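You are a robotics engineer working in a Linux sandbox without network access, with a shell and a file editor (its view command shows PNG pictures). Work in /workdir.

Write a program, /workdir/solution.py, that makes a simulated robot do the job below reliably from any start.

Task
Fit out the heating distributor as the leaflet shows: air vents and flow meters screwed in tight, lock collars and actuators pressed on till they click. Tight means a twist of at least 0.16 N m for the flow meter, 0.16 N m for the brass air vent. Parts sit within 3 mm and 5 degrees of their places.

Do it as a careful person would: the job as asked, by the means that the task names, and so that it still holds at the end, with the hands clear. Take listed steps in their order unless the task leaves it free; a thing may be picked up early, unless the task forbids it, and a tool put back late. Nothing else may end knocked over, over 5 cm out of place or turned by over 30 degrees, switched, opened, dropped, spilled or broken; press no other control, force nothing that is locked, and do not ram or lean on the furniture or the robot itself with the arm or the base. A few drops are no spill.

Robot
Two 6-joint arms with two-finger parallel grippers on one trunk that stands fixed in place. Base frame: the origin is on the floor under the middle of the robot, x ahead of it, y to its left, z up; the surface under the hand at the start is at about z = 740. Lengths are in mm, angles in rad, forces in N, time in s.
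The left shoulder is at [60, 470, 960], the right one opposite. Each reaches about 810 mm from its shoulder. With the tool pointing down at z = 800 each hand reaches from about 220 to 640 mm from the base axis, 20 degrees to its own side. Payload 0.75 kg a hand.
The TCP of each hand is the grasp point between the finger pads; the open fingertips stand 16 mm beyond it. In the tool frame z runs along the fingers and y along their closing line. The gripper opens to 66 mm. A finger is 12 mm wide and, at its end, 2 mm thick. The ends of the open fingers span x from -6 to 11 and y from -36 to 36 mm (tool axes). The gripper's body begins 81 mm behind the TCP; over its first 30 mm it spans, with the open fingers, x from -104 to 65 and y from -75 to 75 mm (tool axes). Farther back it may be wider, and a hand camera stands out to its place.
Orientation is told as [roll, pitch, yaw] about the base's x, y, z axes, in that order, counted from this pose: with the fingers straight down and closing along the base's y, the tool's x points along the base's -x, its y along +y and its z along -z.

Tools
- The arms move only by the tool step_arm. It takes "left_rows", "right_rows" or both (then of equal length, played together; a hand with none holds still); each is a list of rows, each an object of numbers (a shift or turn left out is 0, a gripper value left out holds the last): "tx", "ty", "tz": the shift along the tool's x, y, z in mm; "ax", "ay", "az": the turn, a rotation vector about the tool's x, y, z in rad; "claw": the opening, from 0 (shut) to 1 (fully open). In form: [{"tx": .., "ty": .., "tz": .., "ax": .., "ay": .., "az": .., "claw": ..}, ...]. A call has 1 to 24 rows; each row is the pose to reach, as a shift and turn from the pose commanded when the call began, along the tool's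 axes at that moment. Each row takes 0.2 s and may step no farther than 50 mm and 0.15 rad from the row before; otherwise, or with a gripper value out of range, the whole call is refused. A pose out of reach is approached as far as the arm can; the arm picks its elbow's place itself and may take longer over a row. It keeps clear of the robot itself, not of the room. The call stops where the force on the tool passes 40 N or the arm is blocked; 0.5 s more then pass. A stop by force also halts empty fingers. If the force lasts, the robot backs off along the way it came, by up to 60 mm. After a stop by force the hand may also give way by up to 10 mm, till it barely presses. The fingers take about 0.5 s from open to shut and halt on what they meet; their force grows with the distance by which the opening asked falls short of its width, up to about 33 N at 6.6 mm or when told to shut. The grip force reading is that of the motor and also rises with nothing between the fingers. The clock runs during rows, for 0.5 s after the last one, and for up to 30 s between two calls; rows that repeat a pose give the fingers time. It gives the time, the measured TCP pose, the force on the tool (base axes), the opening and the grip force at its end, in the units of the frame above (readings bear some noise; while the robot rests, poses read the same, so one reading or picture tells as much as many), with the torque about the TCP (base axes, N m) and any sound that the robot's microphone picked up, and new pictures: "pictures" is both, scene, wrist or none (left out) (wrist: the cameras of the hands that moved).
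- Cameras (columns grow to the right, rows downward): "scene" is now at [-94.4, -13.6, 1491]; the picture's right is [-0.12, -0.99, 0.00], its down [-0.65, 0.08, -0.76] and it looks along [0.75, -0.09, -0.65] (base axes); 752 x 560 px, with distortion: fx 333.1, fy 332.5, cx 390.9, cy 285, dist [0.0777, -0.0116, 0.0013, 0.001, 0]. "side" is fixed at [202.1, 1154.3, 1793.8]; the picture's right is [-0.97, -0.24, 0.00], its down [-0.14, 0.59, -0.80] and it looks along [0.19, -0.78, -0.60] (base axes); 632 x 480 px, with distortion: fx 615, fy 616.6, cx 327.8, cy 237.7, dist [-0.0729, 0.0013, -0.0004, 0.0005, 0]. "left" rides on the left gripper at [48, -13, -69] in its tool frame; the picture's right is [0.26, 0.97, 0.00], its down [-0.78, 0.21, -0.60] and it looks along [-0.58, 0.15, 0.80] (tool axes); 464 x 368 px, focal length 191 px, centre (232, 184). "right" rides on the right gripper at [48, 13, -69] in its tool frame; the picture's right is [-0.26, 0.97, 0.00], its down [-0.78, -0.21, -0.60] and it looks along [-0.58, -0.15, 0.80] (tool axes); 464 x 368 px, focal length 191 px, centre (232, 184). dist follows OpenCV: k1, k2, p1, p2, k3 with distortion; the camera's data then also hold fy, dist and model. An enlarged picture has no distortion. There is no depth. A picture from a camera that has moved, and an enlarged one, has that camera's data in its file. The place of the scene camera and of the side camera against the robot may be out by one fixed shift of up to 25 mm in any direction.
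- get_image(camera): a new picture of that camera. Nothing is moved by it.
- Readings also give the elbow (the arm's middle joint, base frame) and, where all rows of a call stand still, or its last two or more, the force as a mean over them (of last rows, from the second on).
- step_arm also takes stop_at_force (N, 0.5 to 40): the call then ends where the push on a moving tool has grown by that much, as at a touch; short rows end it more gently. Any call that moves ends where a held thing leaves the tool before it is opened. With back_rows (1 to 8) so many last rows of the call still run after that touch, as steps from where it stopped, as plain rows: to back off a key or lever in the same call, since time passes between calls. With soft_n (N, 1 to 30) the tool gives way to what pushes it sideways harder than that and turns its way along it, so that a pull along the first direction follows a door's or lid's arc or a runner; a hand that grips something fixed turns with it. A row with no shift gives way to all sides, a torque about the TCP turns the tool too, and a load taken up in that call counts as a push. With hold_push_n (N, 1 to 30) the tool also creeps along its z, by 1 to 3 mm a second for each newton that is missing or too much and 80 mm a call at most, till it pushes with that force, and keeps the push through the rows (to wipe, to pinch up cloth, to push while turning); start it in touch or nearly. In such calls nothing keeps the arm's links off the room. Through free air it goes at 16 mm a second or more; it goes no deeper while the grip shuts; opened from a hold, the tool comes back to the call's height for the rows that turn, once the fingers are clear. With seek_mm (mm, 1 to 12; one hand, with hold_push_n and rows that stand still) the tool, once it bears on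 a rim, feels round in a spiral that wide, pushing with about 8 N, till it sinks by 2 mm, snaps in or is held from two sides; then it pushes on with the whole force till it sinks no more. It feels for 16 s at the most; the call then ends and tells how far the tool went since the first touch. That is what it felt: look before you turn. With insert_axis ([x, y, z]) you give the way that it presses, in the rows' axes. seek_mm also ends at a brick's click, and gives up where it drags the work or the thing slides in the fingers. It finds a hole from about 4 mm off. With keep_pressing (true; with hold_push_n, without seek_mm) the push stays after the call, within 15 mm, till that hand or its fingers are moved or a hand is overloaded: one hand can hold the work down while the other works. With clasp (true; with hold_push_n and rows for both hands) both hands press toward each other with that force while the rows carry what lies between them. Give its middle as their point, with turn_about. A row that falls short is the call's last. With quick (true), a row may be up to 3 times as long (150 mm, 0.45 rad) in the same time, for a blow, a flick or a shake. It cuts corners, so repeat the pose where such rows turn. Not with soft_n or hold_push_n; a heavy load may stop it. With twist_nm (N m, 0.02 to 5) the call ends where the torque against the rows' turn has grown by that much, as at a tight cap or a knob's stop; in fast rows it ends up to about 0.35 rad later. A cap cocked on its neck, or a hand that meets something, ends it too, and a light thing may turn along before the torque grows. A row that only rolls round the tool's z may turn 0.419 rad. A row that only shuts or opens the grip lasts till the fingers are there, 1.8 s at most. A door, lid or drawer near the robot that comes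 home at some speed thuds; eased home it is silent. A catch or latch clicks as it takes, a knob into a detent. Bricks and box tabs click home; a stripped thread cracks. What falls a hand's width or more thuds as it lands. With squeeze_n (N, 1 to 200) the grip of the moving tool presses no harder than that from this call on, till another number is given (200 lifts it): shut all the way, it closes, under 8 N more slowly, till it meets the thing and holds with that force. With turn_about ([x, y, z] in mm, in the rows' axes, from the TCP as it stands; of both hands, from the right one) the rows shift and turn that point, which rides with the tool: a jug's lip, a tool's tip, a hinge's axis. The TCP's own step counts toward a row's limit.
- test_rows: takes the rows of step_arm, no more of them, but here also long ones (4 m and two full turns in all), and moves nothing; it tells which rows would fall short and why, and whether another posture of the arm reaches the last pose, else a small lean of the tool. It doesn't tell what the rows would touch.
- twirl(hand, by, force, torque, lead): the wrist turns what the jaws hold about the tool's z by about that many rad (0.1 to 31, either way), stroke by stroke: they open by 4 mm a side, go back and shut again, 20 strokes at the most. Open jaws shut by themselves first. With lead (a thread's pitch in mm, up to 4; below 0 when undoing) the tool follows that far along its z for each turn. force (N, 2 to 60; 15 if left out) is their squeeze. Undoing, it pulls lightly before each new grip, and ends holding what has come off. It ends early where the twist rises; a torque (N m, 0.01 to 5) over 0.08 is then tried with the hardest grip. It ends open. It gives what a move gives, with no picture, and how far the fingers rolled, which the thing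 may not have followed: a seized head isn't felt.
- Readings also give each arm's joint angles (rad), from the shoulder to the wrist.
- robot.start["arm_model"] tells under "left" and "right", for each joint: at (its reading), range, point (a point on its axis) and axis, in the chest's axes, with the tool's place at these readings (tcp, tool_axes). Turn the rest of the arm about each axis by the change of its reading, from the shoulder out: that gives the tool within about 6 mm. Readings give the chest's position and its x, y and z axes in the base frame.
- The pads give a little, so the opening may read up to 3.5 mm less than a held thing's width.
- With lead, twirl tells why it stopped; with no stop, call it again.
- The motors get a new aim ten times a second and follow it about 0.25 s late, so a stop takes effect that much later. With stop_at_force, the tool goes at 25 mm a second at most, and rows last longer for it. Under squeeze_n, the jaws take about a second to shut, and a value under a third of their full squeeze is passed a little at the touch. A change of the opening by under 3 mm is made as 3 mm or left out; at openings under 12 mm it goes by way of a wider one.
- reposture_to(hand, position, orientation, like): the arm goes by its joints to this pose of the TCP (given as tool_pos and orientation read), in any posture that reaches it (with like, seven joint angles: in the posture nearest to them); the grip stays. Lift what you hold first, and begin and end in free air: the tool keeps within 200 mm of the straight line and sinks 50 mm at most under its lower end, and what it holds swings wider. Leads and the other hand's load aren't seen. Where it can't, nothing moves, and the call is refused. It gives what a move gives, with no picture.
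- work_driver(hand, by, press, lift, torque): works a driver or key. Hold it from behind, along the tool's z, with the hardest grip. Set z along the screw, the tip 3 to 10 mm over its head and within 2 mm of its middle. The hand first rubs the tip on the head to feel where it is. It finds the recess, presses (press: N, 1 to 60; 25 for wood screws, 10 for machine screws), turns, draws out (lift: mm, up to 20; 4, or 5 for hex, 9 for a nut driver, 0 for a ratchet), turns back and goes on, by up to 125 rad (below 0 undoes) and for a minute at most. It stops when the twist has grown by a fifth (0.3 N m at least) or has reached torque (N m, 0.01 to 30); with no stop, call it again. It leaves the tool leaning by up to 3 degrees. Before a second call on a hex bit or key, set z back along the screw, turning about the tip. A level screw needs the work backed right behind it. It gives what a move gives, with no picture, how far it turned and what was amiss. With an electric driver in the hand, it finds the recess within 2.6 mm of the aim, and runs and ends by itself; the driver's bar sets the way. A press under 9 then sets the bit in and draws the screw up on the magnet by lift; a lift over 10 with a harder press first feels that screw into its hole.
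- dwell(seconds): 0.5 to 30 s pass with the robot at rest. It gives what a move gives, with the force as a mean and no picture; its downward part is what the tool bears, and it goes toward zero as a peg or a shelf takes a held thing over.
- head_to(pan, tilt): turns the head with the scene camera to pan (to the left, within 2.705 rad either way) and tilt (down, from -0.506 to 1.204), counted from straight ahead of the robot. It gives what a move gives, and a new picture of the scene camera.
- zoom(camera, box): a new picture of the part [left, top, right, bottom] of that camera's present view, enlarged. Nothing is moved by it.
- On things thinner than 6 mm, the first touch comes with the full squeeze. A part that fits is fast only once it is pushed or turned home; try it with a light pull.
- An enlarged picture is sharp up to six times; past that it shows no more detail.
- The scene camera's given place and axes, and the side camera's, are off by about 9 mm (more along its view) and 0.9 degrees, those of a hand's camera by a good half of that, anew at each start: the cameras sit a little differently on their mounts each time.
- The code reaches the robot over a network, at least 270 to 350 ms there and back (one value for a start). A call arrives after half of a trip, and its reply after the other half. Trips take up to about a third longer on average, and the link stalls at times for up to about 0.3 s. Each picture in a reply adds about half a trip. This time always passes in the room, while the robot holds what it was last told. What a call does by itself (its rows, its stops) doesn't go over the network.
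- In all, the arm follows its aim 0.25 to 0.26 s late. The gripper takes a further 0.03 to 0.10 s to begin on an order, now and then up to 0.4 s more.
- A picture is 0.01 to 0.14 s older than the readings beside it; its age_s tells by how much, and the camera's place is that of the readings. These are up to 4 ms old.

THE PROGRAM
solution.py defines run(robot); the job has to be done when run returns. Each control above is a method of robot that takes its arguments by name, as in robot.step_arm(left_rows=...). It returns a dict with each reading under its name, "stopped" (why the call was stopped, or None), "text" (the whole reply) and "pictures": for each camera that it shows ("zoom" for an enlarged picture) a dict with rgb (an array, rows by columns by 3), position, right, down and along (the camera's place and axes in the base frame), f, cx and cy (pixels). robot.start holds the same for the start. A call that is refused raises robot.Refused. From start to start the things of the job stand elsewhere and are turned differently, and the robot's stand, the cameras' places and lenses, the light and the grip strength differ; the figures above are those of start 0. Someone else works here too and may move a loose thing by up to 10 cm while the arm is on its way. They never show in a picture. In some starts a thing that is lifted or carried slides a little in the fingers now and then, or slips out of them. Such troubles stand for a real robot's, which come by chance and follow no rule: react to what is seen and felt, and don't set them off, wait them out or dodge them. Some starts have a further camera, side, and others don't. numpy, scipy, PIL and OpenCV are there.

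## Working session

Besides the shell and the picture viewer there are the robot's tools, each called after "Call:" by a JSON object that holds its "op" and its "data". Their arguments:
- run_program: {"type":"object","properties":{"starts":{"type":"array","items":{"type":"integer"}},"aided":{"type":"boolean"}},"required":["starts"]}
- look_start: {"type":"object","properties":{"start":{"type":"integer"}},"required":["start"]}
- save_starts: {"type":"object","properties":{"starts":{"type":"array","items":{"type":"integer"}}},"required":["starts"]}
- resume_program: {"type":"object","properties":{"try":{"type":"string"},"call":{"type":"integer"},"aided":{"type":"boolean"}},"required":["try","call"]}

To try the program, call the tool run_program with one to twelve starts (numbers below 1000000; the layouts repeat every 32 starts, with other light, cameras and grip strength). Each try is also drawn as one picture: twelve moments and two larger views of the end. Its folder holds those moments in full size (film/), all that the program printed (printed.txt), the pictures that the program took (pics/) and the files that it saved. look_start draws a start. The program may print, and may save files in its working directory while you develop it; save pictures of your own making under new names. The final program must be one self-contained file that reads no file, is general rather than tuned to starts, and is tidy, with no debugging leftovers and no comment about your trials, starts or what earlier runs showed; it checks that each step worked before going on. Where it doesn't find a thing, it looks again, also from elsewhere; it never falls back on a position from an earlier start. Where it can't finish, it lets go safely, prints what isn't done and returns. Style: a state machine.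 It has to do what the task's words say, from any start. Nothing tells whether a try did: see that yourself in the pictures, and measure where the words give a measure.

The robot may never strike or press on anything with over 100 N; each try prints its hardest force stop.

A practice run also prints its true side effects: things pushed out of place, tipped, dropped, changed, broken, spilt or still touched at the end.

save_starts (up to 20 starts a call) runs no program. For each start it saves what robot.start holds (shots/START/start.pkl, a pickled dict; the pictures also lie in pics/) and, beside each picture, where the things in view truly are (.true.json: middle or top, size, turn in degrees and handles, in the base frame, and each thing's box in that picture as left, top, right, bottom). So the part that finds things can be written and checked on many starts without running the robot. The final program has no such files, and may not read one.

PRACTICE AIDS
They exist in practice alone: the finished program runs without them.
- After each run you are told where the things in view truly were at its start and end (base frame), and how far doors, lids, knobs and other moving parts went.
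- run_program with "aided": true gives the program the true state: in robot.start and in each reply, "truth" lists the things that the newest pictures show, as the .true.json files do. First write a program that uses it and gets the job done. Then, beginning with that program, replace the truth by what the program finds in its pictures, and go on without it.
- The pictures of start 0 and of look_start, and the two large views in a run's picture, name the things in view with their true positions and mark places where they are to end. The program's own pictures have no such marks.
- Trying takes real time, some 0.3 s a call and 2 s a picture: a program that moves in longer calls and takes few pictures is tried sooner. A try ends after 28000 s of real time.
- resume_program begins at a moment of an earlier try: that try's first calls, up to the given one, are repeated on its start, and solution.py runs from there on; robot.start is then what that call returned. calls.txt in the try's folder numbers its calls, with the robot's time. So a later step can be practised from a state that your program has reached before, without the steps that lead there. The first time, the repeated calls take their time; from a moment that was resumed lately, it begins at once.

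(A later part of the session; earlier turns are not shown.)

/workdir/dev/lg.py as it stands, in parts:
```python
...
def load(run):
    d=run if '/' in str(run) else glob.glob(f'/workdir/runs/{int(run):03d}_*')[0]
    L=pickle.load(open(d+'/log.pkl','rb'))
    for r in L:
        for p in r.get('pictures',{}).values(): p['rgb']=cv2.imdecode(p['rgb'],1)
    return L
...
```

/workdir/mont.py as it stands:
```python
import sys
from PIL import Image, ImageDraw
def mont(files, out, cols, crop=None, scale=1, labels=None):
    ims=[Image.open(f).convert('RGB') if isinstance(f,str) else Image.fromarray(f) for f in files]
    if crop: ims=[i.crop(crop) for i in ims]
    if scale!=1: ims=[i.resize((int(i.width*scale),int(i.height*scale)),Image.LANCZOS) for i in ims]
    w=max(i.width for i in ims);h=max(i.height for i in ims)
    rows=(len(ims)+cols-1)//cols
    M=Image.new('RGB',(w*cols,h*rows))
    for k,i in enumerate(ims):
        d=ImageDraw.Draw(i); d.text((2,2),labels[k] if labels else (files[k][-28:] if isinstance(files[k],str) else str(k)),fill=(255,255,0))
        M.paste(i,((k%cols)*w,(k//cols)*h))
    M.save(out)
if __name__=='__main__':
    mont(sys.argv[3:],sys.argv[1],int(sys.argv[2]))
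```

```bash
cd /workdir; ls; ls dev runs; cat dev/p0_base.py dev/p1_solid.py
```

```text
dev
geo.py
m.png
m2.png
mont.py
pics
runs
shots
solution.py
st1.py
start0
dev:
c1.pkl
c1.py
c2.pkl
c2.py
c3.py
cal.py
dm.py
dv.py
e1.py
e2.py
e3.py
k1.py
k2.py
k3.py
lg.py
lib0.py
lib1.py
mk.sh
p0_base.py
p1_solid.py
p2_vision.py
p3_kin.py
prof.py
v.pkl

runs:
001_start0
003_start0
004_start0
005_start1
005_start3
005_start9
import itertools
from dataclasses import dataclass, field

import cv2
import numpy as np
from scipy.spatial import ConvexHull
from scipy.spatial.transform import Rotation

# ---------------------------------------------------------------------------
# Poses (4 x 4 matrices; mm and rad)
# ---------------------------------------------------------------------------

UP = np.array([0.0, 0.0, 1.0])


def rot(vector):
    return cv2.Rodrigues(np.asarray(vector, float))[0]


def rotvec(matrix):
    return Rotation.from_matrix(matrix).as_rotvec()


def frame(position=(0, 0, 0), axes=np.eye(3)):
    pose = np.eye(4)
    pose[:3, :3], pose[:3, 3] = axes, position
    return pose


def inv(pose):
    return frame(-pose[:3, :3].T @ pose[:3, 3], pose[:3, :3].T)


def apply(pose, points):
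    return np.asarray(points, float) @ pose[:3, :3].T + pose[:3, 3]


def nudge(pose, step, pivot=None):
    """The pose shifted by step[:3] and turned by step[3:] about the pivot (its origin by default)."""
    pivot = pose[:3, 3] if pivot is None else pivot
    turn = rot(step[3:])
    return frame(pivot + step[:3] + turn @ (pose[:3, 3] - pivot), turn @ pose[:3, :3])


def gap(pose, goal):
    """The step that nudges pose onto goal."""
    return np.r_[goal[:3, 3] - pose[:3, 3], rotvec(goal[:3, :3] @ pose[:3, :3].T)]


def raised(pose, height):
    return frame(UP * height) @ pose


def norm(vectors):
    return np.linalg.norm(vectors, axis=-1)


def unit(vectors):
    return vectors / np.maximum(norm(vectors), 1e-9)[..., None]


# ---------------------------------------------------------------------------
# Solids: every thing is modelled as a list of convex pieces
# ---------------------------------------------------------------------------

# How a material looks: darkness, yellowness, redness.
LOOKS = {
    "unknown": (0, 0.05, 0), "steel": (0, 0, 0), "white": (-0.1, 0, 0), "glass": (0, 0.05, 0.05),
    "brass": (0, 0.65, 0.15), "wood": (0, 0.45, 0.25), "red": (0.2, 0.55, 1.1), "blue": (0.1, -0.8, -0.35),
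    "grey": (0.7, 0, 0), "black": (1.0, 0, 0), "hole": (1.2, 0.4, 0.15),
}


class Solid:
    """The convex hull of some points. Its edges count with `weight` in a fit (0: it only hides things)."""

    def __init__(self, points, material, weight=1.0):
        hull = ConvexHull(points)
        self.points = hull.points[hull.vertices]
        self.look, self.weight = np.array(LOOKS[material], float), weight
        self.planes = np.unique(hull.equations.round(6), axis=0)
        self.centre = (self.points.min(0) + self.points.max(0)) / 2
        self.radius = norm(self.points - self.centre).max()
        face, corner = np.nonzero(hull.neighbors > np.arange(len(hull.neighbors))[:, None])
        normals = hull.equations[np.c_[face, hull.neighbors[face, corner]], :3]
        ends = hull.points[hull.simplices[face[:, None], (corner[:, None] + [1, 2]) % 3]]
        bend = (normals[:, 0] * normals[:, 1]).sum(1)
        real = bend < 0.9999
        self.ends, self.normals, self.sharp = ends[real], normals[real], bend[real] < 0.85

    def entry(self, eye, rays):
        """How far each unit ray from the eye runs before it enters the solid (inf where it misses)."""
        distance = np.full(len(rays), np.inf)
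        offset = self.centre - eye
        near = np.flatnonzero(offset @ offset - (rays @ offset) ** 2 < self.radius ** 2)
        slope = rays[near] @ self.planes[:, :3].T
        cross = -(self.planes[:, :3] @ eye + self.planes[:, 3]) / np.where(slope == 0, 1e-12, slope)
        enter = np.where(slope < 0, cross, -np.inf).max(1)
        leave = np.where(slope >= 0, cross, np.inf).min(1)
        distance[near] = np.where((enter < leave) & (enter > 0), enter, np.inf)
        return distance

    def outline(self, eye):
        """The edges that can show from the eye: the contour and the sharp creases."""
        facing = (self.normals * (eye - self.ends[:, :1])).sum(2) > 0
        return self.ends[(facing[:, 0] != facing[:, 1]) | (self.sharp & facing.any(1))]


def turned(profile, at=(0, 0, 0), sides=36, phase=0.0):
    """The points of a body of revolution about z; the profile is a list of (radius, height)."""
    angles = phase + np.arange(sides) * 2 * np.pi / sides
    return np.array([(r * np.cos(a), r * np.sin(a), h) for r, h in profile for a in angles]) + at


def rod(radius, low, high, at=(0, 0, 0), **options):
    return turned([(radius, low), (radius, high)], at, **options)


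def box(xs, ys, zs):
    return np.array(list(itertools.product(xs, ys, zs)), float)


def along_y(points, x, z):
    """Lays points that were built along z down along y."""
    return points[:, [0, 2, 1]] + (x, 0, z)


def rounded(half_width, half_height, corner, low, high):
    """A bar along z with rounded long edges."""
    angles = np.arange(7) * np.pi / 12
    return np.array([(sx * (half_width - corner + corner * np.cos(a)), sy * (half_height - corner + corner * np.sin(a)), h)
                     for sx in (-1, 1) for sy in (-1, 1) for a in angles for h in (low, high)])
```

```bash
cd /workdir/dev; cat p2_vision.py p3_kin.py
```

```text
# ---------------------------------------------------------------------------
# Vision: fitting the edges of a model to a picture
# ---------------------------------------------------------------------------

def sample(image, pixels):
    """The image's colours at pixel positions of any shape."""
    flat = pixels.reshape(-1, 2).astype(np.float32)
    padded = np.resize(flat, (len(flat) // 1000 + 1, 1000, 2))
    values = cv2.remap(image, padded, None, cv2.INTER_LINEAR, borderMode=cv2.BORDER_REPLICATE)
    return values.reshape(-1, 3)[:len(flat)].reshape(*pixels.shape[:-1], 3)


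def look_of(rgb):
    """Darkness, yellowness and redness, as in LOOKS."""
    red, green, blue = np.moveaxis(rgb, -1, 0)
    level = (red + green + blue) / 3 + 12
    return np.stack([-np.log(level / 160), ((red + green) / 2 - blue) / level, (red - green) / level], -1)


class Picture:
    """A picture without distortion, and the camera's pose as the robot gives it."""

    def __init__(self, data):
        self.focal = np.array([data["f"], data.get("fy", data["f"])], float)
        self.centre = np.array([data["cx"], data["cy"]], float) - 0.5
        rgb = np.asarray(data["rgb"])
        if data.get("dist") is not None:
            matrix = np.r_[np.c_[np.diag(self.focal), self.centre], [UP]]
            rgb = cv2.undistort(rgb, matrix, np.array(data["dist"], float))
        self.rgb = rgb.astype(np.float32)
        self.smooth = cv2.GaussianBlur(self.rgb, (0, 0), 0.7)
        self.size = np.array(rgb.shape[1::-1])
        axes = np.array([data["right"], data["down"], data["along"]], float).T
        self.given = frame(data["position"], Rotation.from_matrix(axes).as_matrix())

    def project(self, points):
        return points[..., :2] / np.maximum(points[..., 2:], 1.0) * self.focal + self.centre

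    def rays(self, pixels):
        flat = (pixels - self.centre) / self.focal
        return unit(np.concatenate([flat, np.ones_like(flat[..., :1])], -1))

    def shows(self, pixels, border=3):
        return ((pixels > border) & (pixels < self.size - 1 - border)).all(-1)


def cast(bodies, rays):
    """Distance to, and look of, what each ray meets first; bodies are (solids, pose in the camera's frame)."""
    distance, look = np.full(len(rays), np.inf), np.tile(LOOKS["unknown"], (len(rays), 1))
    for solids, pose in bodies:
        eye, local = inv(pose)[:3, 3], rays @ pose[:3, :3]
        for solid in solids:
            entry = solid.entry(eye, local)
            nearer = entry < distance
            distance[nearer], look[nearer] = entry[nearer], solid.look
    return distance, look


class Edges:
    """Points on the visible edges of some solids, with the change of look expected across each."""

    def __init__(self, picture, solids, pose, others=(), spacing=5.0):
        self.picture = picture
        eye = inv(pose)[:3, 3]
        outlines = [(solid.outline(eye), solid.weight) for solid in solids if solid.weight]
        ends = np.concatenate([outline for outline, _ in outlines])
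        weight = np.concatenate([np.full(len(outline), w) for outline, w in outlines])
        seen = apply(pose, ends)
        length = np.minimum(norm(np.diff(picture.project(seen), axis=1))[:, 0], 1500) * (seen[..., 2].max(1) > 20)
        total = np.cumsum(length)
        marks = np.arange(spacing / 2, total[-1], spacing)
        edge = np.searchsorted(total, marks)
        span = ends[edge, 1] - ends[edge, 0]
        points = ends[edge, 1] - span * ((total[edge] - marks) / length[edge])[:, None]
        seen = apply(pose, points)
        keep = picture.shows(picture.project(seen)) & (seen[:, 2] > 20)
        self.points, self.tangents, self.weight = points[keep], unit(span[keep]), weight[edge][keep]
        pixels, normals, seen = self.place(pose)
        distance, look = cast([(solids, pose), *others], picture.rays(np.r_[pixels + 0.7 * normals, pixels - 0.7 * normals]))
        distance, look = distance.reshape(2, -1), look.reshape(2, -1, 3)
        slack = 1.0 + 4.0 * norm(seen) / picture.focal[0]
        keep = (distance.min(0) > norm(seen) - 3 * slack) & (distance.max(0) > norm(seen) - slack)
        self.points, self.tangents, self.weight = self.points[keep], self.tangents[keep], self.weight[keep]
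        change = (look[0] - look[1])[keep]
        self.plain = norm(change) < 0.25
        self.change = unit(change)
        self.weight = self.weight * np.where(self.plain, 0.5 * (look[0, keep, 0] < 0.5), 1.0)

    def place(self, pose):
        """Pixels, edge normals in the picture, and points in the camera's frame."""
        seen = apply(pose, self.points)
        pixels = self.picture.project(seen)
        along = unit(self.picture.project(seen + 0.05 * self.tangents @ pose[:3, :3].T) - pixels)
        return pixels, along[:, ::-1] * (-1, 1), seen

    def agreement(self, step):
        """From 0 to 1: how well a step in look (samples by anything by 3) is the expected one."""
        signed = (step * self.change[:, None]).sum(-1)
        return np.clip(np.where(self.plain[:, None], norm(step) * 2.5, signed * 3.0), 0, 1)

    def scores(self, points, normals, blur):
        """The mean agreement for each of many placings (samples by placings by 3) of these edges."""
        looks = cv2.GaussianBlur(look_of(self.picture.rgb), (0, 0), blur)
        pixels = self.picture.project(points)
        step = sample(looks, pixels + 1.2 * blur * normals) - sample(looks, pixels - 1.2 * blur * normals)
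        weight = self.weight * np.where(self.plain, 0.3, 1.0)
        return weight @ (self.agreement(step) * self.picture.shows(pixels, 0)) / max(weight.sum(), 1e-9)

    def probe(self, pose, reach):
        """Finds the picture's edges across each sample: their offsets (px) and how well each agrees."""
        self.pixels, self.normals, _ = self.place(pose)
        steps = np.arange(-reach - 2, reach + 2.1, 0.5)
        line = self.pixels[:, None] + steps[:, None] * self.normals[:, None]
        side = self.normals[:, None, ::-1] * (-1.5, 1.5)
        colours = sum(sample(self.picture.smooth, line + k * side) for k in (-1, 0, 1)) / 3
        slope = norm(colours[:, 2:] - colours[:, :-2])
        before, here, after = slope[:, 2:-4], slope[:, 3:-3], slope[:, 4:-2]
        peak = (here > before) & (here >= after) & (here > 3)
        self.offsets = steps[4:-4] + peak * 0.25 * (after - before) / np.maximum(2 * here - before - after, 1e-6)
        looks = look_of(colours)
        sharpness = here / (here + 0.25 * slope.max(1, keepdims=True) + 3)
        self.quality = peak * sharpness * self.agreement(looks[:, 8:] - looks[:, :-8])

    def residuals(self, pose, spread):
        """For each sample: the offset to its likeliest edge (px), and how much that edge is believed."""
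        moved = ((self.picture.project(apply(pose, self.points)) - self.pixels) * self.normals).sum(1)
        offsets = self.offsets - moved[:, None]
        belief = self.quality * np.exp(-0.5 * (offsets / spread) ** 2)
        best = np.arange(len(belief)), belief.argmax(1)
        return offsets[best], belief[best]

    def jacobian(self, pose, pivot):
        """The samples' motion across their edges (px) for a nudge of the pose about the pivot."""
        seen = apply(pose, self.points)
        pull = self.normals * self.picture.focal / seen[:, 2:]
        pull = np.c_[pull, -(pull * seen[:, :2]).sum(1) / seen[:, 2]]
        return np.c_[pull, np.cross(seen - pivot, pull)]


@dataclass
class Fit:
    pose: np.ndarray          # of the model, in the camera's frame
    score: float              # share of the model's edges that the pictures bear out
    count: int                # edge samples in view
    information: np.ndarray   # what the pictures tell about a nudge about the pivot


def fit(pictures, solids, pose, pivot, prior, others=(), reach=8.0, start=None):
    """Fits a model to pictures taken from one place.

    The pose, and the pivot about which the covariance `prior` of its nudge holds, are in the camera's frame.
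    `reach` is how far (px of the first picture) its edges may lie from where the start puts them.
    """
    stiffness = np.linalg.inv(prior)
    held, current = apply(inv(pose), pivot), pose if start is None else start
    for spreads in (np.geomspace(reach / 2, 1.5, 7), np.geomspace(2.0, 1.0, 4), (1.0, 0.8, 0.8)):
        views = [Edges(picture, solids, current, others) for picture in pictures]
        views = [view for view in views if len(view.points) > 5]
        if not views:
            return Fit(pose, 0.0, 0, np.zeros((6, 6)))
        zooms = [np.sqrt(view.picture.focal[0] / pictures[0].focal[0]) for view in views]
        for view, zoom in zip(views, zooms):
            view.probe(current, np.ceil(2 * spreads[0] * zoom) + 1)
        for spread in spreads:
            centre = apply(current, held)
            information, pull, support = np.zeros((6, 6)), np.zeros(6), 0.0
            for view, zoom in zip(views, zooms):
                offset, belief = view.residuals(current, spread * zoom)
                rows = view.jacobian(current, centre)
                weighted = rows.T * (view.weight * belief / (spread * zoom) ** 2)
                information, pull = information + weighted @ rows, pull + weighted @ offset
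                support += view.weight @ belief
            drift = np.r_[centre - pivot, gap(pose, current)[3:]]
            current = nudge(current, np.linalg.solve(information + stiffness, pull - stiffness @ drift), centre)
    return Fit(current, support / sum(view.weight.sum() for view in views),
               sum(len(view.points) for view in views), information)


def search(pictures, solids, pose, pivot, prior, others=(), tries=1500, keep=4):
    """Like fit, for a pose that may be far off: tries many nudges drawn from the prior first."""
    edges = Edges(pictures[0], solids, pose, others)
    edges = Edges(pictures[0], solids, pose, others, spacing=max(3.0, len(edges.points) / 50))
    if len(edges.points) < 10:
        return Fit(pose, 0.0, 0, np.zeros((6, 6)))
    random = np.random.default_rng(0)
    _, normals, seen = edges.place(pose)
    root, stiffness = np.linalg.cholesky(prior), np.linalg.inv(prior)
    steps = np.zeros((1, 6))
    for scale, blur in ((1.2, 4.0), (0.4, 3.0), (0.15, 2.0)):
        steps = np.r_[steps, np.resize(steps, (tries, 6)) + scale * random.normal(size=(tries, 6)) @ root.T]
        points = np.einsum("kij,nj->nki", Rotation.from_rotvec(steps[:, 3:]).as_matrix(), seen - pivot)
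        points += pivot + steps[:, :3]
        merit = edges.scores(points, normals[:, None], blur) - 0.002 * ((steps @ stiffness) * steps).sum(1)
        order = np.argsort(-merit)[:300]
        pixels, chosen = pictures[0].project(points[:, order]), []
        for k in range(len(order)):
            if len(chosen) < 20 and all(norm(pixels[:, k] - pixels[:, j]).mean() > 1.5 * blur for j in chosen):
                chosen.append(k)
        steps = steps[order[chosen]]
    fits = [fit(pictures, solids, pose, pivot, prior, others, start=nudge(pose, step, pivot)) for step in steps[:keep]]
    return max(fits, key=lambda found: found.score * min(1.0, found.count / max(f.count for f in fits) + 0.2))


def spread_of(shift, turn, axes=np.eye(3)):
    """A covariance of nudges from deviations along (mm) and about (degrees) the given axes."""
    both = np.kron(np.eye(2), axes)
    return both @ np.diag(np.r_[np.ones(3) * shift, np.radians(np.ones(3) * turn)] ** 2) @ both.T


# ---------------------------------------------------------------------------
# The arms' kinematics
# ---------------------------------------------------------------------------

HANDS = ("left", "right")
SHOULDER = {"left": np.array([60.0, 470.0, 960.0]), "right": np.array([60.0, -470.0, 960.0])}
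UPPER_ARM, FOREARM, TOOL_LENGTH = 305.85, 300.0, 199.7
DOWN = np.diag([-1.0, 1.0, -1.0])


def aim(heading, tilt):
    """Tool axes with the fingers leaning `tilt` from straight down toward `heading`, closing level."""
    return rot(UP * heading) @ rot((0, -tilt, 0)) @ DOWN


def forward(hand, joints):
    """The tool's pose, and a point on and the direction of each joint's axis.

    The joints are: turn of the base, dip of the upper arm, bend of the elbow, forearm roll, wrist bend, tool roll.
    """
    pose, points, axes = frame(SHOULDER[hand]), [], []
    for angle, axis, link in zip(joints, (2, 1, 1, 0, 1, 0), (0, UPPER_ARM, FOREARM, 0, 0, TOOL_LENGTH)):
        points.append(pose[:3, 3])
        axes.append(pose[:3, axis])
        pose = pose @ frame(axes=rot(np.eye(3)[axis] * angle)) @ frame((link, 0, 0))
    return pose @ frame(axes=rot((0, np.pi / 2, 0))), np.array(points), np.array(axes)


def jacobian(hand, joints):
    """The tool's nudge for a unit turn of each joint, as columns."""
    pose, points, axes = forward(hand, joints)
    return np.c_[np.cross(axes, pose[:3, 3] - points), axes].T


def inverse(hand, pose):
    """The joints (elbow up, wrist bent down) for a pose; the arm is stretched toward one out of reach."""
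    wrist = pose[:3, 3] - TOOL_LENGTH * pose[:3, 2] - SHOULDER[hand]
    bend = np.arccos(np.clip((wrist @ wrist - UPPER_ARM ** 2 - FOREARM ** 2) / (2 * UPPER_ARM * FOREARM), -1, 1))
    turn = np.arctan2(wrist[1], wrist[0])
    dip = -np.arctan2(wrist[2], norm(wrist[:2])) - np.arctan2(FOREARM * np.sin(bend), UPPER_ARM + FOREARM * np.cos(bend))
    hand_axes = (rot(UP * turn) @ rot((0, dip + bend, 0))).T @ pose[:3, :3] @ rot((0, -np.pi / 2, 0))
    return np.array([turn, dip, bend, np.arctan2(hand_axes[1, 0], -hand_axes[2, 0]),
                     np.arccos(np.clip(hand_axes[0, 0], -1, 1)), np.arctan2(hand_axes[0, 1], hand_axes[0, 2])])
```

```bash
cd /workdir/dev; cat lib1.py lg.py dv.py e3.py
```

```text
import pickle, time
np.set_printoptions(precision=2, suppress=True, linewidth=200)
LOG=[]
def tool_of(l,h): return frame(l[h+'_tool_pos'],Rotation.from_euler('xyz',l[h+'_orientation']).as_matrix()@DOWN)
class Bot:
    def __init__(s,robot):
        s.r=robot; s.last=robot.start; s.cmd={h:s.pose(h) for h in HANDS}
        s.rec('start',robot.start,{},'start')
    def pose(s,h): return tool_of(s.last,h)
    def rec(s,name,r,k,tag):
        rec={a:b for a,b in r.items() if a!='pictures'}
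        rec['pictures']={c:dict(p,rgb=cv2.imencode('.jpg',p['rgb'],[1,97])[1]) for c,p in r.get('pictures',{}).items()}
        rec.update(name=name,args=k,tag=tag,cmd=dict(s.cmd),last={a:b for a,b in s.last.items() if a not in('pictures','truth')})
        LOG.append(rec)
    def call(s,name,tag='',**k):
        r=getattr(s.r,name)(**k)
        if 'left_tool_pos' in r: s.last=r
        s.rec(name,r,k,tag)
        return r
    def path(s,h,poses,claw=None,tag='',pictures=None,**k):
        for i in range(0,len(poses),24):
            rows=[]
            for T in poses[i:i+24]:
                D=inv(s.cmd[h])@T
                rows.append(dict(zip(('tx','ty','tz','ax','ay','az'),map(float,(*D[:3,3],*rotvec(D[:3,:3]))))))
                if claw is not None: rows[-1]['claw']=claw
            s.cmd[h]=T
            if pictures and i+24>=len(poses): k['pictures']=pictures
            r=s.call('step_arm',tag,**{h+'_rows':rows},**k)
            if r['stopped']: print('STOP',r['stopped']); break
        return r
    def go(s,h,T,step=40,astep=0.13,claw=None,hold=0,tag='',**k):
        d=gap(s.cmd[h],T)
        n=int(max(1,np.ceil(norm(d[:3])/step),np.ceil(norm(d[3:])/astep)))
        return s.path(h,[nudge(s.cmd[h],d*i/n) for i in range(1,n+1)]+[T]*hold,claw,tag,**k)
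    def say(s,h,t=''):
        print(t,'t',s.last['time'],'pos',s.pose(h)[:3,3],'lag',(1000*(inverse(h,s.pose(h))-inverse(h,s.cmd[h]))).round(0),'F',s.last[h+'_ft_force'],'T',s.last[h+'_torque'],'w',s.last[h+'_grip_width'],s.last[h+'_gripper_force'])
    def zoom_at(s,cam,P,half,pic=None,tag=''):
        c=pic or s.r.start['pictures'][cam]
        d=np.array(P)-c['position']; z=d@c['along']
        u=c['cx']+c['f']*(d@c['right'])/z; v=c['cy']+c['f']*(d@c['down'])/z
        H,W=c['rgb'].shape[:2]
        w=max(half*c['f']/z,W/12); hh=w*H/W
        u=np.clip(u,w,W-w); v=np.clip(v,hh,H-hh)
        return s.call('zoom',tag,camera=cam,box=[float(u-w),float(v-hh),float(u+w),float(v+hh)])['pictures']['zoom']
def run(robot):
    try: main(robot)
    finally: pickle.dump(LOG,open('log.pkl','wb'))
import pickle, cv2, numpy as np, glob, sys
sys.path.insert(0,'/workdir')
from mont import mont
def load(run):
    d=run if '/' in str(run) else glob.glob(f'/workdir/runs/{int(run):03d}_*')[0]
    L=pickle.load(open(d+'/log.pkl','rb'))
    for r in L:
        for p in r.get('pictures',{}).values(): p['rgb']=cv2.imdecode(p['rgb'],1)
    return L
def pics(L,tag): return [p for r in L if r['tag']==tag for p in r['pictures'].values()]
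from lg import *
for f in ('p0_base','p1_solid','p2_vision','p3_kin'): exec(open(f'/workdir/dev/{f}.py').read())
np.set_printoptions(precision=2,suppress=True,linewidth=200)
def draw(pic,solids,pose,others=(),S=2,col=(0,255,0),base=None,flip=False,spacing=2.5):
    im=cv2.resize(pic.rgb,None,fx=S,fy=S,interpolation=cv2.INTER_CUBIC).clip(0,255).astype('u1') if base is None else base
    e=Edges(pic,solids,pose,others,spacing=spacing)
    for p,pl in zip(e.place(pose)[0],e.plain):
        q=(p+0.5)*S-0.5
        cv2.circle(im,(int(q[0]*16),int(q[1]*16)),10,(255,0,255) if pl else col,-1,cv2.LINE_AA,4)
    return im[::-1,::-1].copy() if flip else im
def filepic(f):
    import json
    from PIL import Image
    d=json.load(open(f+'.json')); d['rgb']=np.array(Image.open(f+'.png').convert('RGB')); return Picture(d)
def main(robot):
    b=Bot(robot)
    for h,s in (('left',1),('right',-1)): b.go(h,frame([330,s*450,1050],aim(0,0)))
    sc=b.call('head_to','scene',pan=0,tilt=0.85)['pictures']['scene']
    b.zoom_at('scene',[550,-30,800],230,sc,tag='dist'); b.zoom_at('scene',[500,260,760],230,sc,tag='L'); b.zoom_at('scene',[520,-300,760],280,sc,tag='R')
    rnd=np.random.default_rng(1)
    for h,s in (('left',1),('right',-1)):
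        b.go(h,frame([400,s*200,1000],aim(-s*.7,0.2)))
        for k in range(16):
            while 1:
                P=np.array([rnd.uniform(400,580),rnd.uniform(-120,100),rnd.uniform(895,940)])
                az=np.arctan2(*(P-SHOULDER[h])[1::-1])+rnd.uniform(-.9,.9); T=frame(P,aim(az,rnd.uniform(0,.75)))
                q=inverse(h,T)
                if q[2]>.3 and q[4]>.3: break
            b.go(h,T,pictures='wrist',tag='view')
        T=frame([490,0,910],aim(-s*.8,.55)); b.go(h,T); q0=inverse(h,T)
        for j in range(6):
            for d in (10,20,25,30,35,40,40.01,35,30,25,20,15,10,5,0,-5,-10,-20,-30,-40,-50,-50.01,-40,-30,-20,-10,0):
                if j==1: d-=10
                q=q0+np.eye(6)[j]*d/1000
                if d%1: b.call('dwell',f'j{j}',seconds=3)
                else: b.go(h,forward(h,q)[0],tag=f'j{j}',pictures='wrist' if h=='left' and d+10*(j==1) in (40,-50) else None)
        b.go(h,frame([400,s*200,1000],aim(-s*.7,0.2)))
        b.go(h,frame([330,s*450,1050],aim(0,0)))
```

```bash
cd /workdir/dev; cat cal.py dm.py c3.py
```

```text
from dv import *
import json
_S=Solid
class Solid(_S):
    def __init__(s,points,material,weight=1.0):
        s.raw=np.array(points); super().__init__(points,material,weight)
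def raw(points,material,weight=1.0): return np.array(points)
def locate(solids,pts):
    """for each point: (index a, index b, t) into concatenated raw points"""
    from scipy.spatial import cKDTree
    A=[];B=[];o=0
    for s in solids:
        t=cKDTree(s.raw); 
        if s.weight: A.append(t.query(s.ends[:,0])[1]+o); B.append(t.query(s.ends[:,1])[1]+o)
        o+=len(s.raw)
    A=np.concatenate(A);B=np.concatenate(B); R=np.concatenate([s.raw for s in solids])
    d=R[B]-R[A]; dd=(d*d).sum(1); out=[]
    t=((pts@d.T)-(R[A]*d).sum(1))/dd; t=t.clip(0,1)
    dist=(pts**2).sum(1)[:,None]-2*(pts@R[A].T)+(R[A]**2).sum(1)-2*t*((pts@d.T)-(R[A]*d).sum(1))+t*t*dd
    k=dist.argmin(1); return A[k],B[k],t[np.arange(len(pts)),k]
def joint(build,G,free,views,spreads,sig=3.0,show=True):
    """views: dict(pic,T,others,key,group,T0,prior). build(g,mk,key)->list"""
    for i,v in enumerate(views): v.setdefault('group',i)
    for spread in spreads:
        keys={v.get('key') for v in views}
        S={k:build(G,Solid,k) for k in keys}; D={}
        for key in keys:
            R=np.concatenate(build(G,raw,key))
            D[key]=np.stack([(np.concatenate(build({**G,k:G[k]+0.01},raw,key))-R)/0.01 for k in free],-1)
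        n=len(free); H=np.eye(n)/sig**2; b=np.zeros(n); keep={}
        for v in views:
            key=v.get('key')
            e=Edges(v['pic'],S[key],v['T'],v.get('others',()),spacing=4); e.probe(v['T'],np.ceil(2*spread)+1)
            off,bel=e.residuals(v['T'],spread)
            if v['group'] not in keep:
                if 'prior' in v: 
                    piv=v['pivot']; P=np.linalg.inv(v['prior']); d=gap(v['T0'],v['T']); d[:3]=apply(v['T']@inv(v['T0']),piv)-piv
                    keep[v['group']]=[P,np.zeros((6,n)),-P@d,piv+d[:3]]
                else: keep[v['group']]=[np.diag([.01]*3+[100]*3),np.zeros((6,n)),np.zeros(6),apply(v['T'],e.points).mean(0)]
            K=keep[v['group']]
            J=e.jacobian(v['T'],K[3]); a,c,t=locate(S[key],e.points)
            dP=D[key][a]*(1-t)[:,None,None]+D[key][c]*t[:,None,None]
            Jg=np.einsum('ni,nik->nk',J[:,:3]@v['T'][:3,:3],dP)
            w=e.weight*bel; v['score']=w.sum()/e.weight.sum()
            K[0]=K[0]+(J.T*w)@J; K[1]+=(J.T*w)@Jg; K[2]+=(J.T*w)@off
            H+=(Jg.T*w)@Jg; b+=(Jg.T*w)@off
        for Hpp,Hpg,bp,piv in keep.values():
            H-=Hpg.T@np.linalg.solve(Hpp,Hpg); b-=Hpg.T@np.linalg.solve(Hpp,bp)
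        dg=np.linalg.solve(H,b)
        for k,d in zip(free,dg): G[k]+=d
        for v in views:
            Hpp,Hpg,bp,piv=keep[v['group']]; v['T']=nudge(v['T'],np.linalg.solve(Hpp,bp-Hpg@dg),piv)
        if show: print(spread,np.mean([v['score'] for v in views]).round(3),np.abs(dg).max().round(2),end=' | ',flush=True)
    sd=np.sqrt(np.diag(np.linalg.inv(H)))
    print(); print(', '.join(f'{k}={G[k]:.2f}~{s:.2f}' for k,s in zip(free,sd)))
def fingers(w,mk=Solid,g=None):
    g=type('G',(),g or FG); out=[]
    for s in (-1,1):
        def sec(z,x0,x1,y0,y1): return box((x0,x1),(s*(w/2+y0),s*(w/2+y1)),(z,))
        a=sec(g.tip,g.t0,g.t1,g.i0,g.o0); m=sec(-34,g.m0,g.m1,g.i1,g.o1); c=sec(-56,-29,31,6.8,28); d=sec(-80,-21,22,7.3,28)
        out+= [mk(np.r_[a,m],'black'),mk(np.r_[m,c,d],'black',0)]
    return out
FG=dict(tip=16,t0=-2,t1=8,i0=.2,o0=1.85,m0=-19.6,m1=18.2,i1=5,o1=23.3)
MOUNT={h:frame((48,s*13,-69),Rotation.from_matrix(np.array([(-s*.26,.97,0),(-.78,-s*.21,-.6),(-.58,-s*.15,.8)]).T).as_matrix()) for h,s in (('left',-1),('right',1))}
R0=np.diag([-1.,1,-1])
def tool(l,h): return frame(l[h+'_tool_pos'],Rotation.from_euler('xyz',l[h+'_orientation']).as_matrix()@R0)
from dv import *
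G=dict(a=49,vy=-121.5,top=82,vtop=82,pr=14,ph=11,vr=13,vh=8.3,btop=70,bbot=38,bw=16,bc=4,y0=98,y1=-139,kr=15,ktop=82,kc=1.5,s0=84,s1=-89,sw=5,st=1,
       cr=16,c0=117,c1=134,cc=3,hr=19,h0=102,h1=117,er=13,e1=-149,orr=12,o0=14,o1=26,fx=88,fw=12,ft=2,pin=87,lw=11,lx=12)
def dist(g):
    g=type('G',(),g); S=[]; zc=(g.btop+g.bbot)/2; hh=(g.btop-g.bbot)/2
    for x,cap in ((-g.a,'red'),(g.a,'blue')):
        S.append(Solid(along_y(rounded(g.bw,hh,g.bc,g.y1+2,g.y0-2),x,zc),'brass'))
        for y in (g.s0,g.s1):
            S.append(Solid(along_y(rounded(g.bw+g.st,hh+g.st,g.bc+g.st,y-g.sw,y+g.sw),x,zc),'steel'))
            S.append(Solid(box((x-g.lx,x+g.lx),(y-g.lw,y+g.lw),(g.ft,g.bbot-1)),'steel',0.3))
        S.append(Solid(along_y(turned([(g.cr,g.c0),(g.cr,g.c1-g.cc),(g.cr-g.cc*.3,g.c1-g.cc*.3),(g.cr-g.cc,g.c1)]),x,zc),cap))
        S.append(Solid(along_y(rod(g.hr,g.h0,g.h1,sides=6),x,zc),'brass'))
        S.append(Solid(along_y(rod(g.er,g.e1,g.y1,sides=6),x,zc),'brass'))
        S.append(Solid(rod(g.vr,g.btop,g.vtop,(x,g.vy,0)),'brass'))
        S.append(Solid(rod(g.vh,g.vtop,g.vtop+.05,(x,g.vy,0)),'hole'))
        for y in (55,0,-55):
            S.append(Solid(rod(g.orr,g.o0,g.o1,(x,y,0)),'brass'))
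            if cap=='red':
                S.append(Solid(rod(g.pr,g.btop,g.top,(x,y,0)),'brass'))
                S.append(Solid(rod(g.ph,g.top,g.top+.05,(x,y,0)),'hole'))
            else:
                S.append(Solid(turned([(g.kr,g.btop),(g.kr,g.ktop-g.kc),(g.kr-g.kc,g.ktop)],(x,y,0)),'steel'))
    for y in (g.s0,g.s1):
        S.append(Solid(box((-g.fx,g.fx),(y-g.fw,y+g.fw),(0,g.ft)),'steel'))
    return S
if __name__=='__main__':
    import time
    S=dist(G); L=load(4)
    ps=[Picture(p) for p in pics(L,'dist')]+[filepic('/workdir/runs/001_start0/pics/006_zoom')]
    W=frame((551,-11,740)); out=[]
    for p in ps:
        T=inv(p.given)@W; t=time.time()
        f=search([p],S,T,apply(T,[0,0,60]),spread_of(15,1.5)); print(f.score,f.count,gap(W,p.given@f.pose),time.time()-t)
        out.append(draw(p,S,f.pose))
    mont([out[2],out[0]],'../m.png',1)
from cal import *
G=dict(FG); views=[]
def build(g,mk,key): return fingers(key,mk,g)
L=load(3)
PR=spread_of([3,3,6],0.35)
for i in range(20):
    s=pickle.load(open(f'../shots/{i}/start.pkl','rb'))
    for h in ('left','right'):
        p=Picture(s['pictures'][h]); T=inv(p.given)@tool(s,h)
        f=search([p],build(G,Solid,66),T,np.zeros(3),PR)
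        views.append(dict(pic=p,T=f.pose,T0=T,key=65.9,h=h,prior=PR,pivot=np.zeros(3)))
for r in L:
    if r['tag']=='claw' and r['right_grip_width']>5:
        views.append(dict(views[1],pic=Picture(r['pictures']['right']),key=r['right_grip_width'],group=1))
joint(build,G,['tip','t0','t1','o0','m0','m1','i1','o1','i0'],views,(3,3,2,2,2,1.5,1.5,1,1,1,1,1,1))
E=np.array([gap(inv(v['T0']),inv(v['T'])) for v in views[:40]]); E[:,3:]=np.degrees(E[:,3:])
for k in (0,1): print(E[k::2].mean(0),E[k::2].std(0))
print([round(v['score'],2) for v in views[40:]])
for h in ('left','right'):
    M=np.mean([inv(v['T0']) for v in views[:40] if v['h']==h],0); print(h,M.round(4).tolist())
mont([draw(v['pic'],build(G,Solid,v['key']),v['T'],S=1,flip=True,spacing=5) for v in views[40:44]],'../m.png',4)
```

```bash
cd /workdir/dev; cat c1.py c2.py; python3 -c "
import pickle
d=pickle.load(open('c2.pkl','rb')) if 0 else None
"; cat ../mont.py; cat mk.sh
```

```text
from cal import *
import dm
G=dict(dm.G); G.update(sp=53.3,vy=-120,s0=85,s1=-87,X=551,Y=-11,yaw=0,fx=92,y1=-140,e1=-150,
  Cr=17.3,Ch=26,Cq=7.3,Ar=21.3,A0=10,A1=50,A2=53,Ac=19,Ab=19,Ad=11,A3=55,Vr=16.3,V0=21,V1=63,V2=65,V3=72,Vc=4,Vh=11,Fr=13,F0=11,F1=28,Fg=6.5,F2=32,F3=70)
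def build(g,mk,key=None):
    g=type('G',(),g); S=[]; zc=(g.btop+g.bbot)/2; hh=(g.btop-g.bbot)/2
    W=frame((g.X,g.Y,740),rot([0,0,g.yaw/100]))
    def add(p,*a): S.append(mk(apply(W,p),*a))
    for x,cap in ((-g.a,'red'),(g.a,'blue')):
        add(along_y(rounded(g.bw,hh,g.bc,g.y1+2,g.y0-2),x,zc),'brass')
        for y in (g.s0,g.s1):
            add(along_y(rounded(g.bw+g.st,hh+g.st,g.bc+g.st,y-g.sw,y+g.sw),x,zc),'steel')
            add(box((x-g.lx,x+g.lx),(y-g.lw,y+g.lw),(g.ft,g.bbot-1)),'steel',0.3)
        add(along_y(turned([(g.cr,g.c0),(g.cr,g.c1-g.cc),(g.cr-g.cc*.3,g.c1-g.cc*.3),(g.cr-g.cc,g.c1)]),x,zc),cap)
        add(along_y(rod(g.hr,g.h0,g.c0,sides=6),x,zc),'brass')
        add(along_y(rod(g.er,g.e1,g.y1,sides=6),x,zc),'brass')
        add(rod(g.vr,g.btop,g.vtop,(x,g.vy,0)),'brass')
        add(rod(g.vh,g.vtop,g.vtop+.05,(x,g.vy,0)),'hole')
        for y in (g.sp,0,-g.sp):
            add(rod(g.orr,g.o0,g.o1,(x,y,0)),'brass')
            if cap=='red':
                add(rod(g.pr,g.btop,g.top,(x,y,0)),'brass')
                add(rod(g.ph,g.top,g.top+.05,(x,y,0)),'hole')
            else:
                add(turned([(g.kr,g.btop),(g.kr,g.ktop-g.kc),(g.kr-g.kc,g.ktop)],(x,y,0)),'steel')
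    for y in (g.s0,g.s1):
        add(box((-g.fx,g.fx),(y-g.fw,y+g.fw),(0,g.ft)),'steel')
    for x,y in ((491,-183),(489,-335),(386,-388)):
        S.append(mk(rod(g.Cr,0,g.Ch,(x,y,740)),'red')); S.append(mk(rod(g.Cq,g.Ch,g.Ch+.05,(x,y,740)),'hole'))
    for x,y in ((551,-188),(583,-370)):
        at=(x,y,740)
        S+= [mk(rod(g.Ab,0,g.A0,at),'grey'),mk(turned([(g.Ar,g.A0),(g.Ar,g.A1),(g.Ac,g.A2)],at),'white'),mk(rod(g.Ad,g.A2,g.A3,at),'blue')]
    for x,y in ((624,274),(632,204)):
        at=(x,y,751)
        S+= [mk(turned([(g.Vr,g.V0),(g.Vr,g.V1),(g.Vc,g.V2)],at),'brass'),mk(rod(g.Vc,g.V2,g.V3,at),'black')]
    for x,y in ((553,291),(560,231),(567,171)):
        at=(x,y,751)
        S+= [mk(rod(g.Fr,g.F0,g.F1,at),'black'),mk(rod(g.Fg,g.F1,g.F3,at),'glass',0)]
    S.append(mk(apply(frame((594,235,740),rot([0,0,np.radians(-83)])),box((-90,90),(-62,62),(0,22))),'wood',0))
    return S
if __name__=='__main__':
    L=load(4); S=build(G,Solid); views=[]
    ps=[Picture(p) for p in pics(L,'dist')]+[filepic(f'/workdir/runs/001_start0/pics/{k}_zoom') for k in ('006','007','009','010')]
    for p in ps:
        T=inv(p.given); f=search([p],S,T,apply(T,[551,-11,790]),spread_of(15,1.0)); views.append(dict(pic=p,T=f.pose)); print(f.score)
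    for i,r in enumerate(L):
        if r['tag']=='view' and L[i+1]['tag']=='viewz':
            h=list(r['pictures'])[0]; p=Picture(r['pictures'][h]); z=Picture(L[i+1]['pictures']['zoom'])
            mount=inv(tool(r,h))@p.given
            oth=[(fingers(66),inv(mount))]
            T=inv(p.given); f=search([p,z],S,T,inv(mount)[:3,3]-inv(mount)[:3,2]*100,spread_of(10,3),oth,tries=4000)
            true=inv(f.pose)@inv(mount); e=gap(tool(r,h),true)
            print(h,round(f.score,2),f.count,e[:3],np.degrees(e[3:]))
            views+= [dict(pic=p,T=f.pose,others=oth),dict(pic=z,T=f.pose,others=oth)]
    pickle.dump([v['T'] for v in views],open('v.pkl','wb'))
    mont([draw(v['pic'],S,v['T'],v['others'],S=1,flip=True) for v in views[6::2]],'../m.png',4)
    free=[k for k in G if k not in ('h1','pin','Fg','F2','F3','Vh','ft')]
    good=[v for v in views]
    joint(build,G,free,good,(4,4,3,3,2,2,1.5,1.5,1,1,1))
    print([round(v['score'],2) for v in views])
    pickle.dump((G,views),open('c1.pkl','wb'))
from c1 import *
G,views=pickle.load(open('c1.pkl','rb'))
G.update(pr=13.5,vr=13.5,kr=14.8,kc=1.6,ktop=82,bc=3.5,Ar=21.3,Ac=18.5,A1=49,A2=52,Ab=19.3,top=80.5,vtop=80.5,vh=8.4,btop=67.5)
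vs=views[:6]+views[7::2]
free=[k for k in G if k not in ('h1','pin','Fg','F2','F3','Vh','ft')]
joint(build,G,free,vs,(1.5,1.2,1.2,1,1,1,.8,.8),sig=0.5)
pickle.dump((G,views),open('c2.pkl','wb'))
S=build(G,Solid)
mont([draw(v['pic'],S,v['T'],v['others'],S=2,flip=True,spacing=4) for v in [views[7+2*i] for i in (1,10,12,15)]],'../m.png',2)
import sys
from PIL import Image, ImageDraw
def mont(files, out, cols, crop=None, scale=1, labels=None):
    ims=[Image.open(f).convert('RGB') if isinstance(f,str) else Image.fromarray(f) for f in files]
    if crop: ims=[i.crop(crop) for i in ims]
    if scale!=1: ims=[i.resize((int(i.width*scale),int(i.height*scale)),Image.LANCZOS) for i in ims]
    w=max(i.width for i in ims);h=max(i.height for i in ims)
    rows=(len(ims)+cols-1)//cols
    M=Image.new('RGB',(w*cols,h*rows))
    for k,i in enumerate(ims):
        d=ImageDraw.Draw(i); d.text((2,2),labels[k] if labels else (files[k][-28:] if isinstance(files[k],str) else str(k)),fill=(255,255,0))
        M.paste(i,((k%cols)*w,(k//cols)*h))
    M.save(out)
if __name__=='__main__':
    mont(sys.argv[3:],sys.argv[1],int(sys.argv[2]))
#!/bin/bash
cd /workdir/dev; cat "$@" > ../solution.py
```

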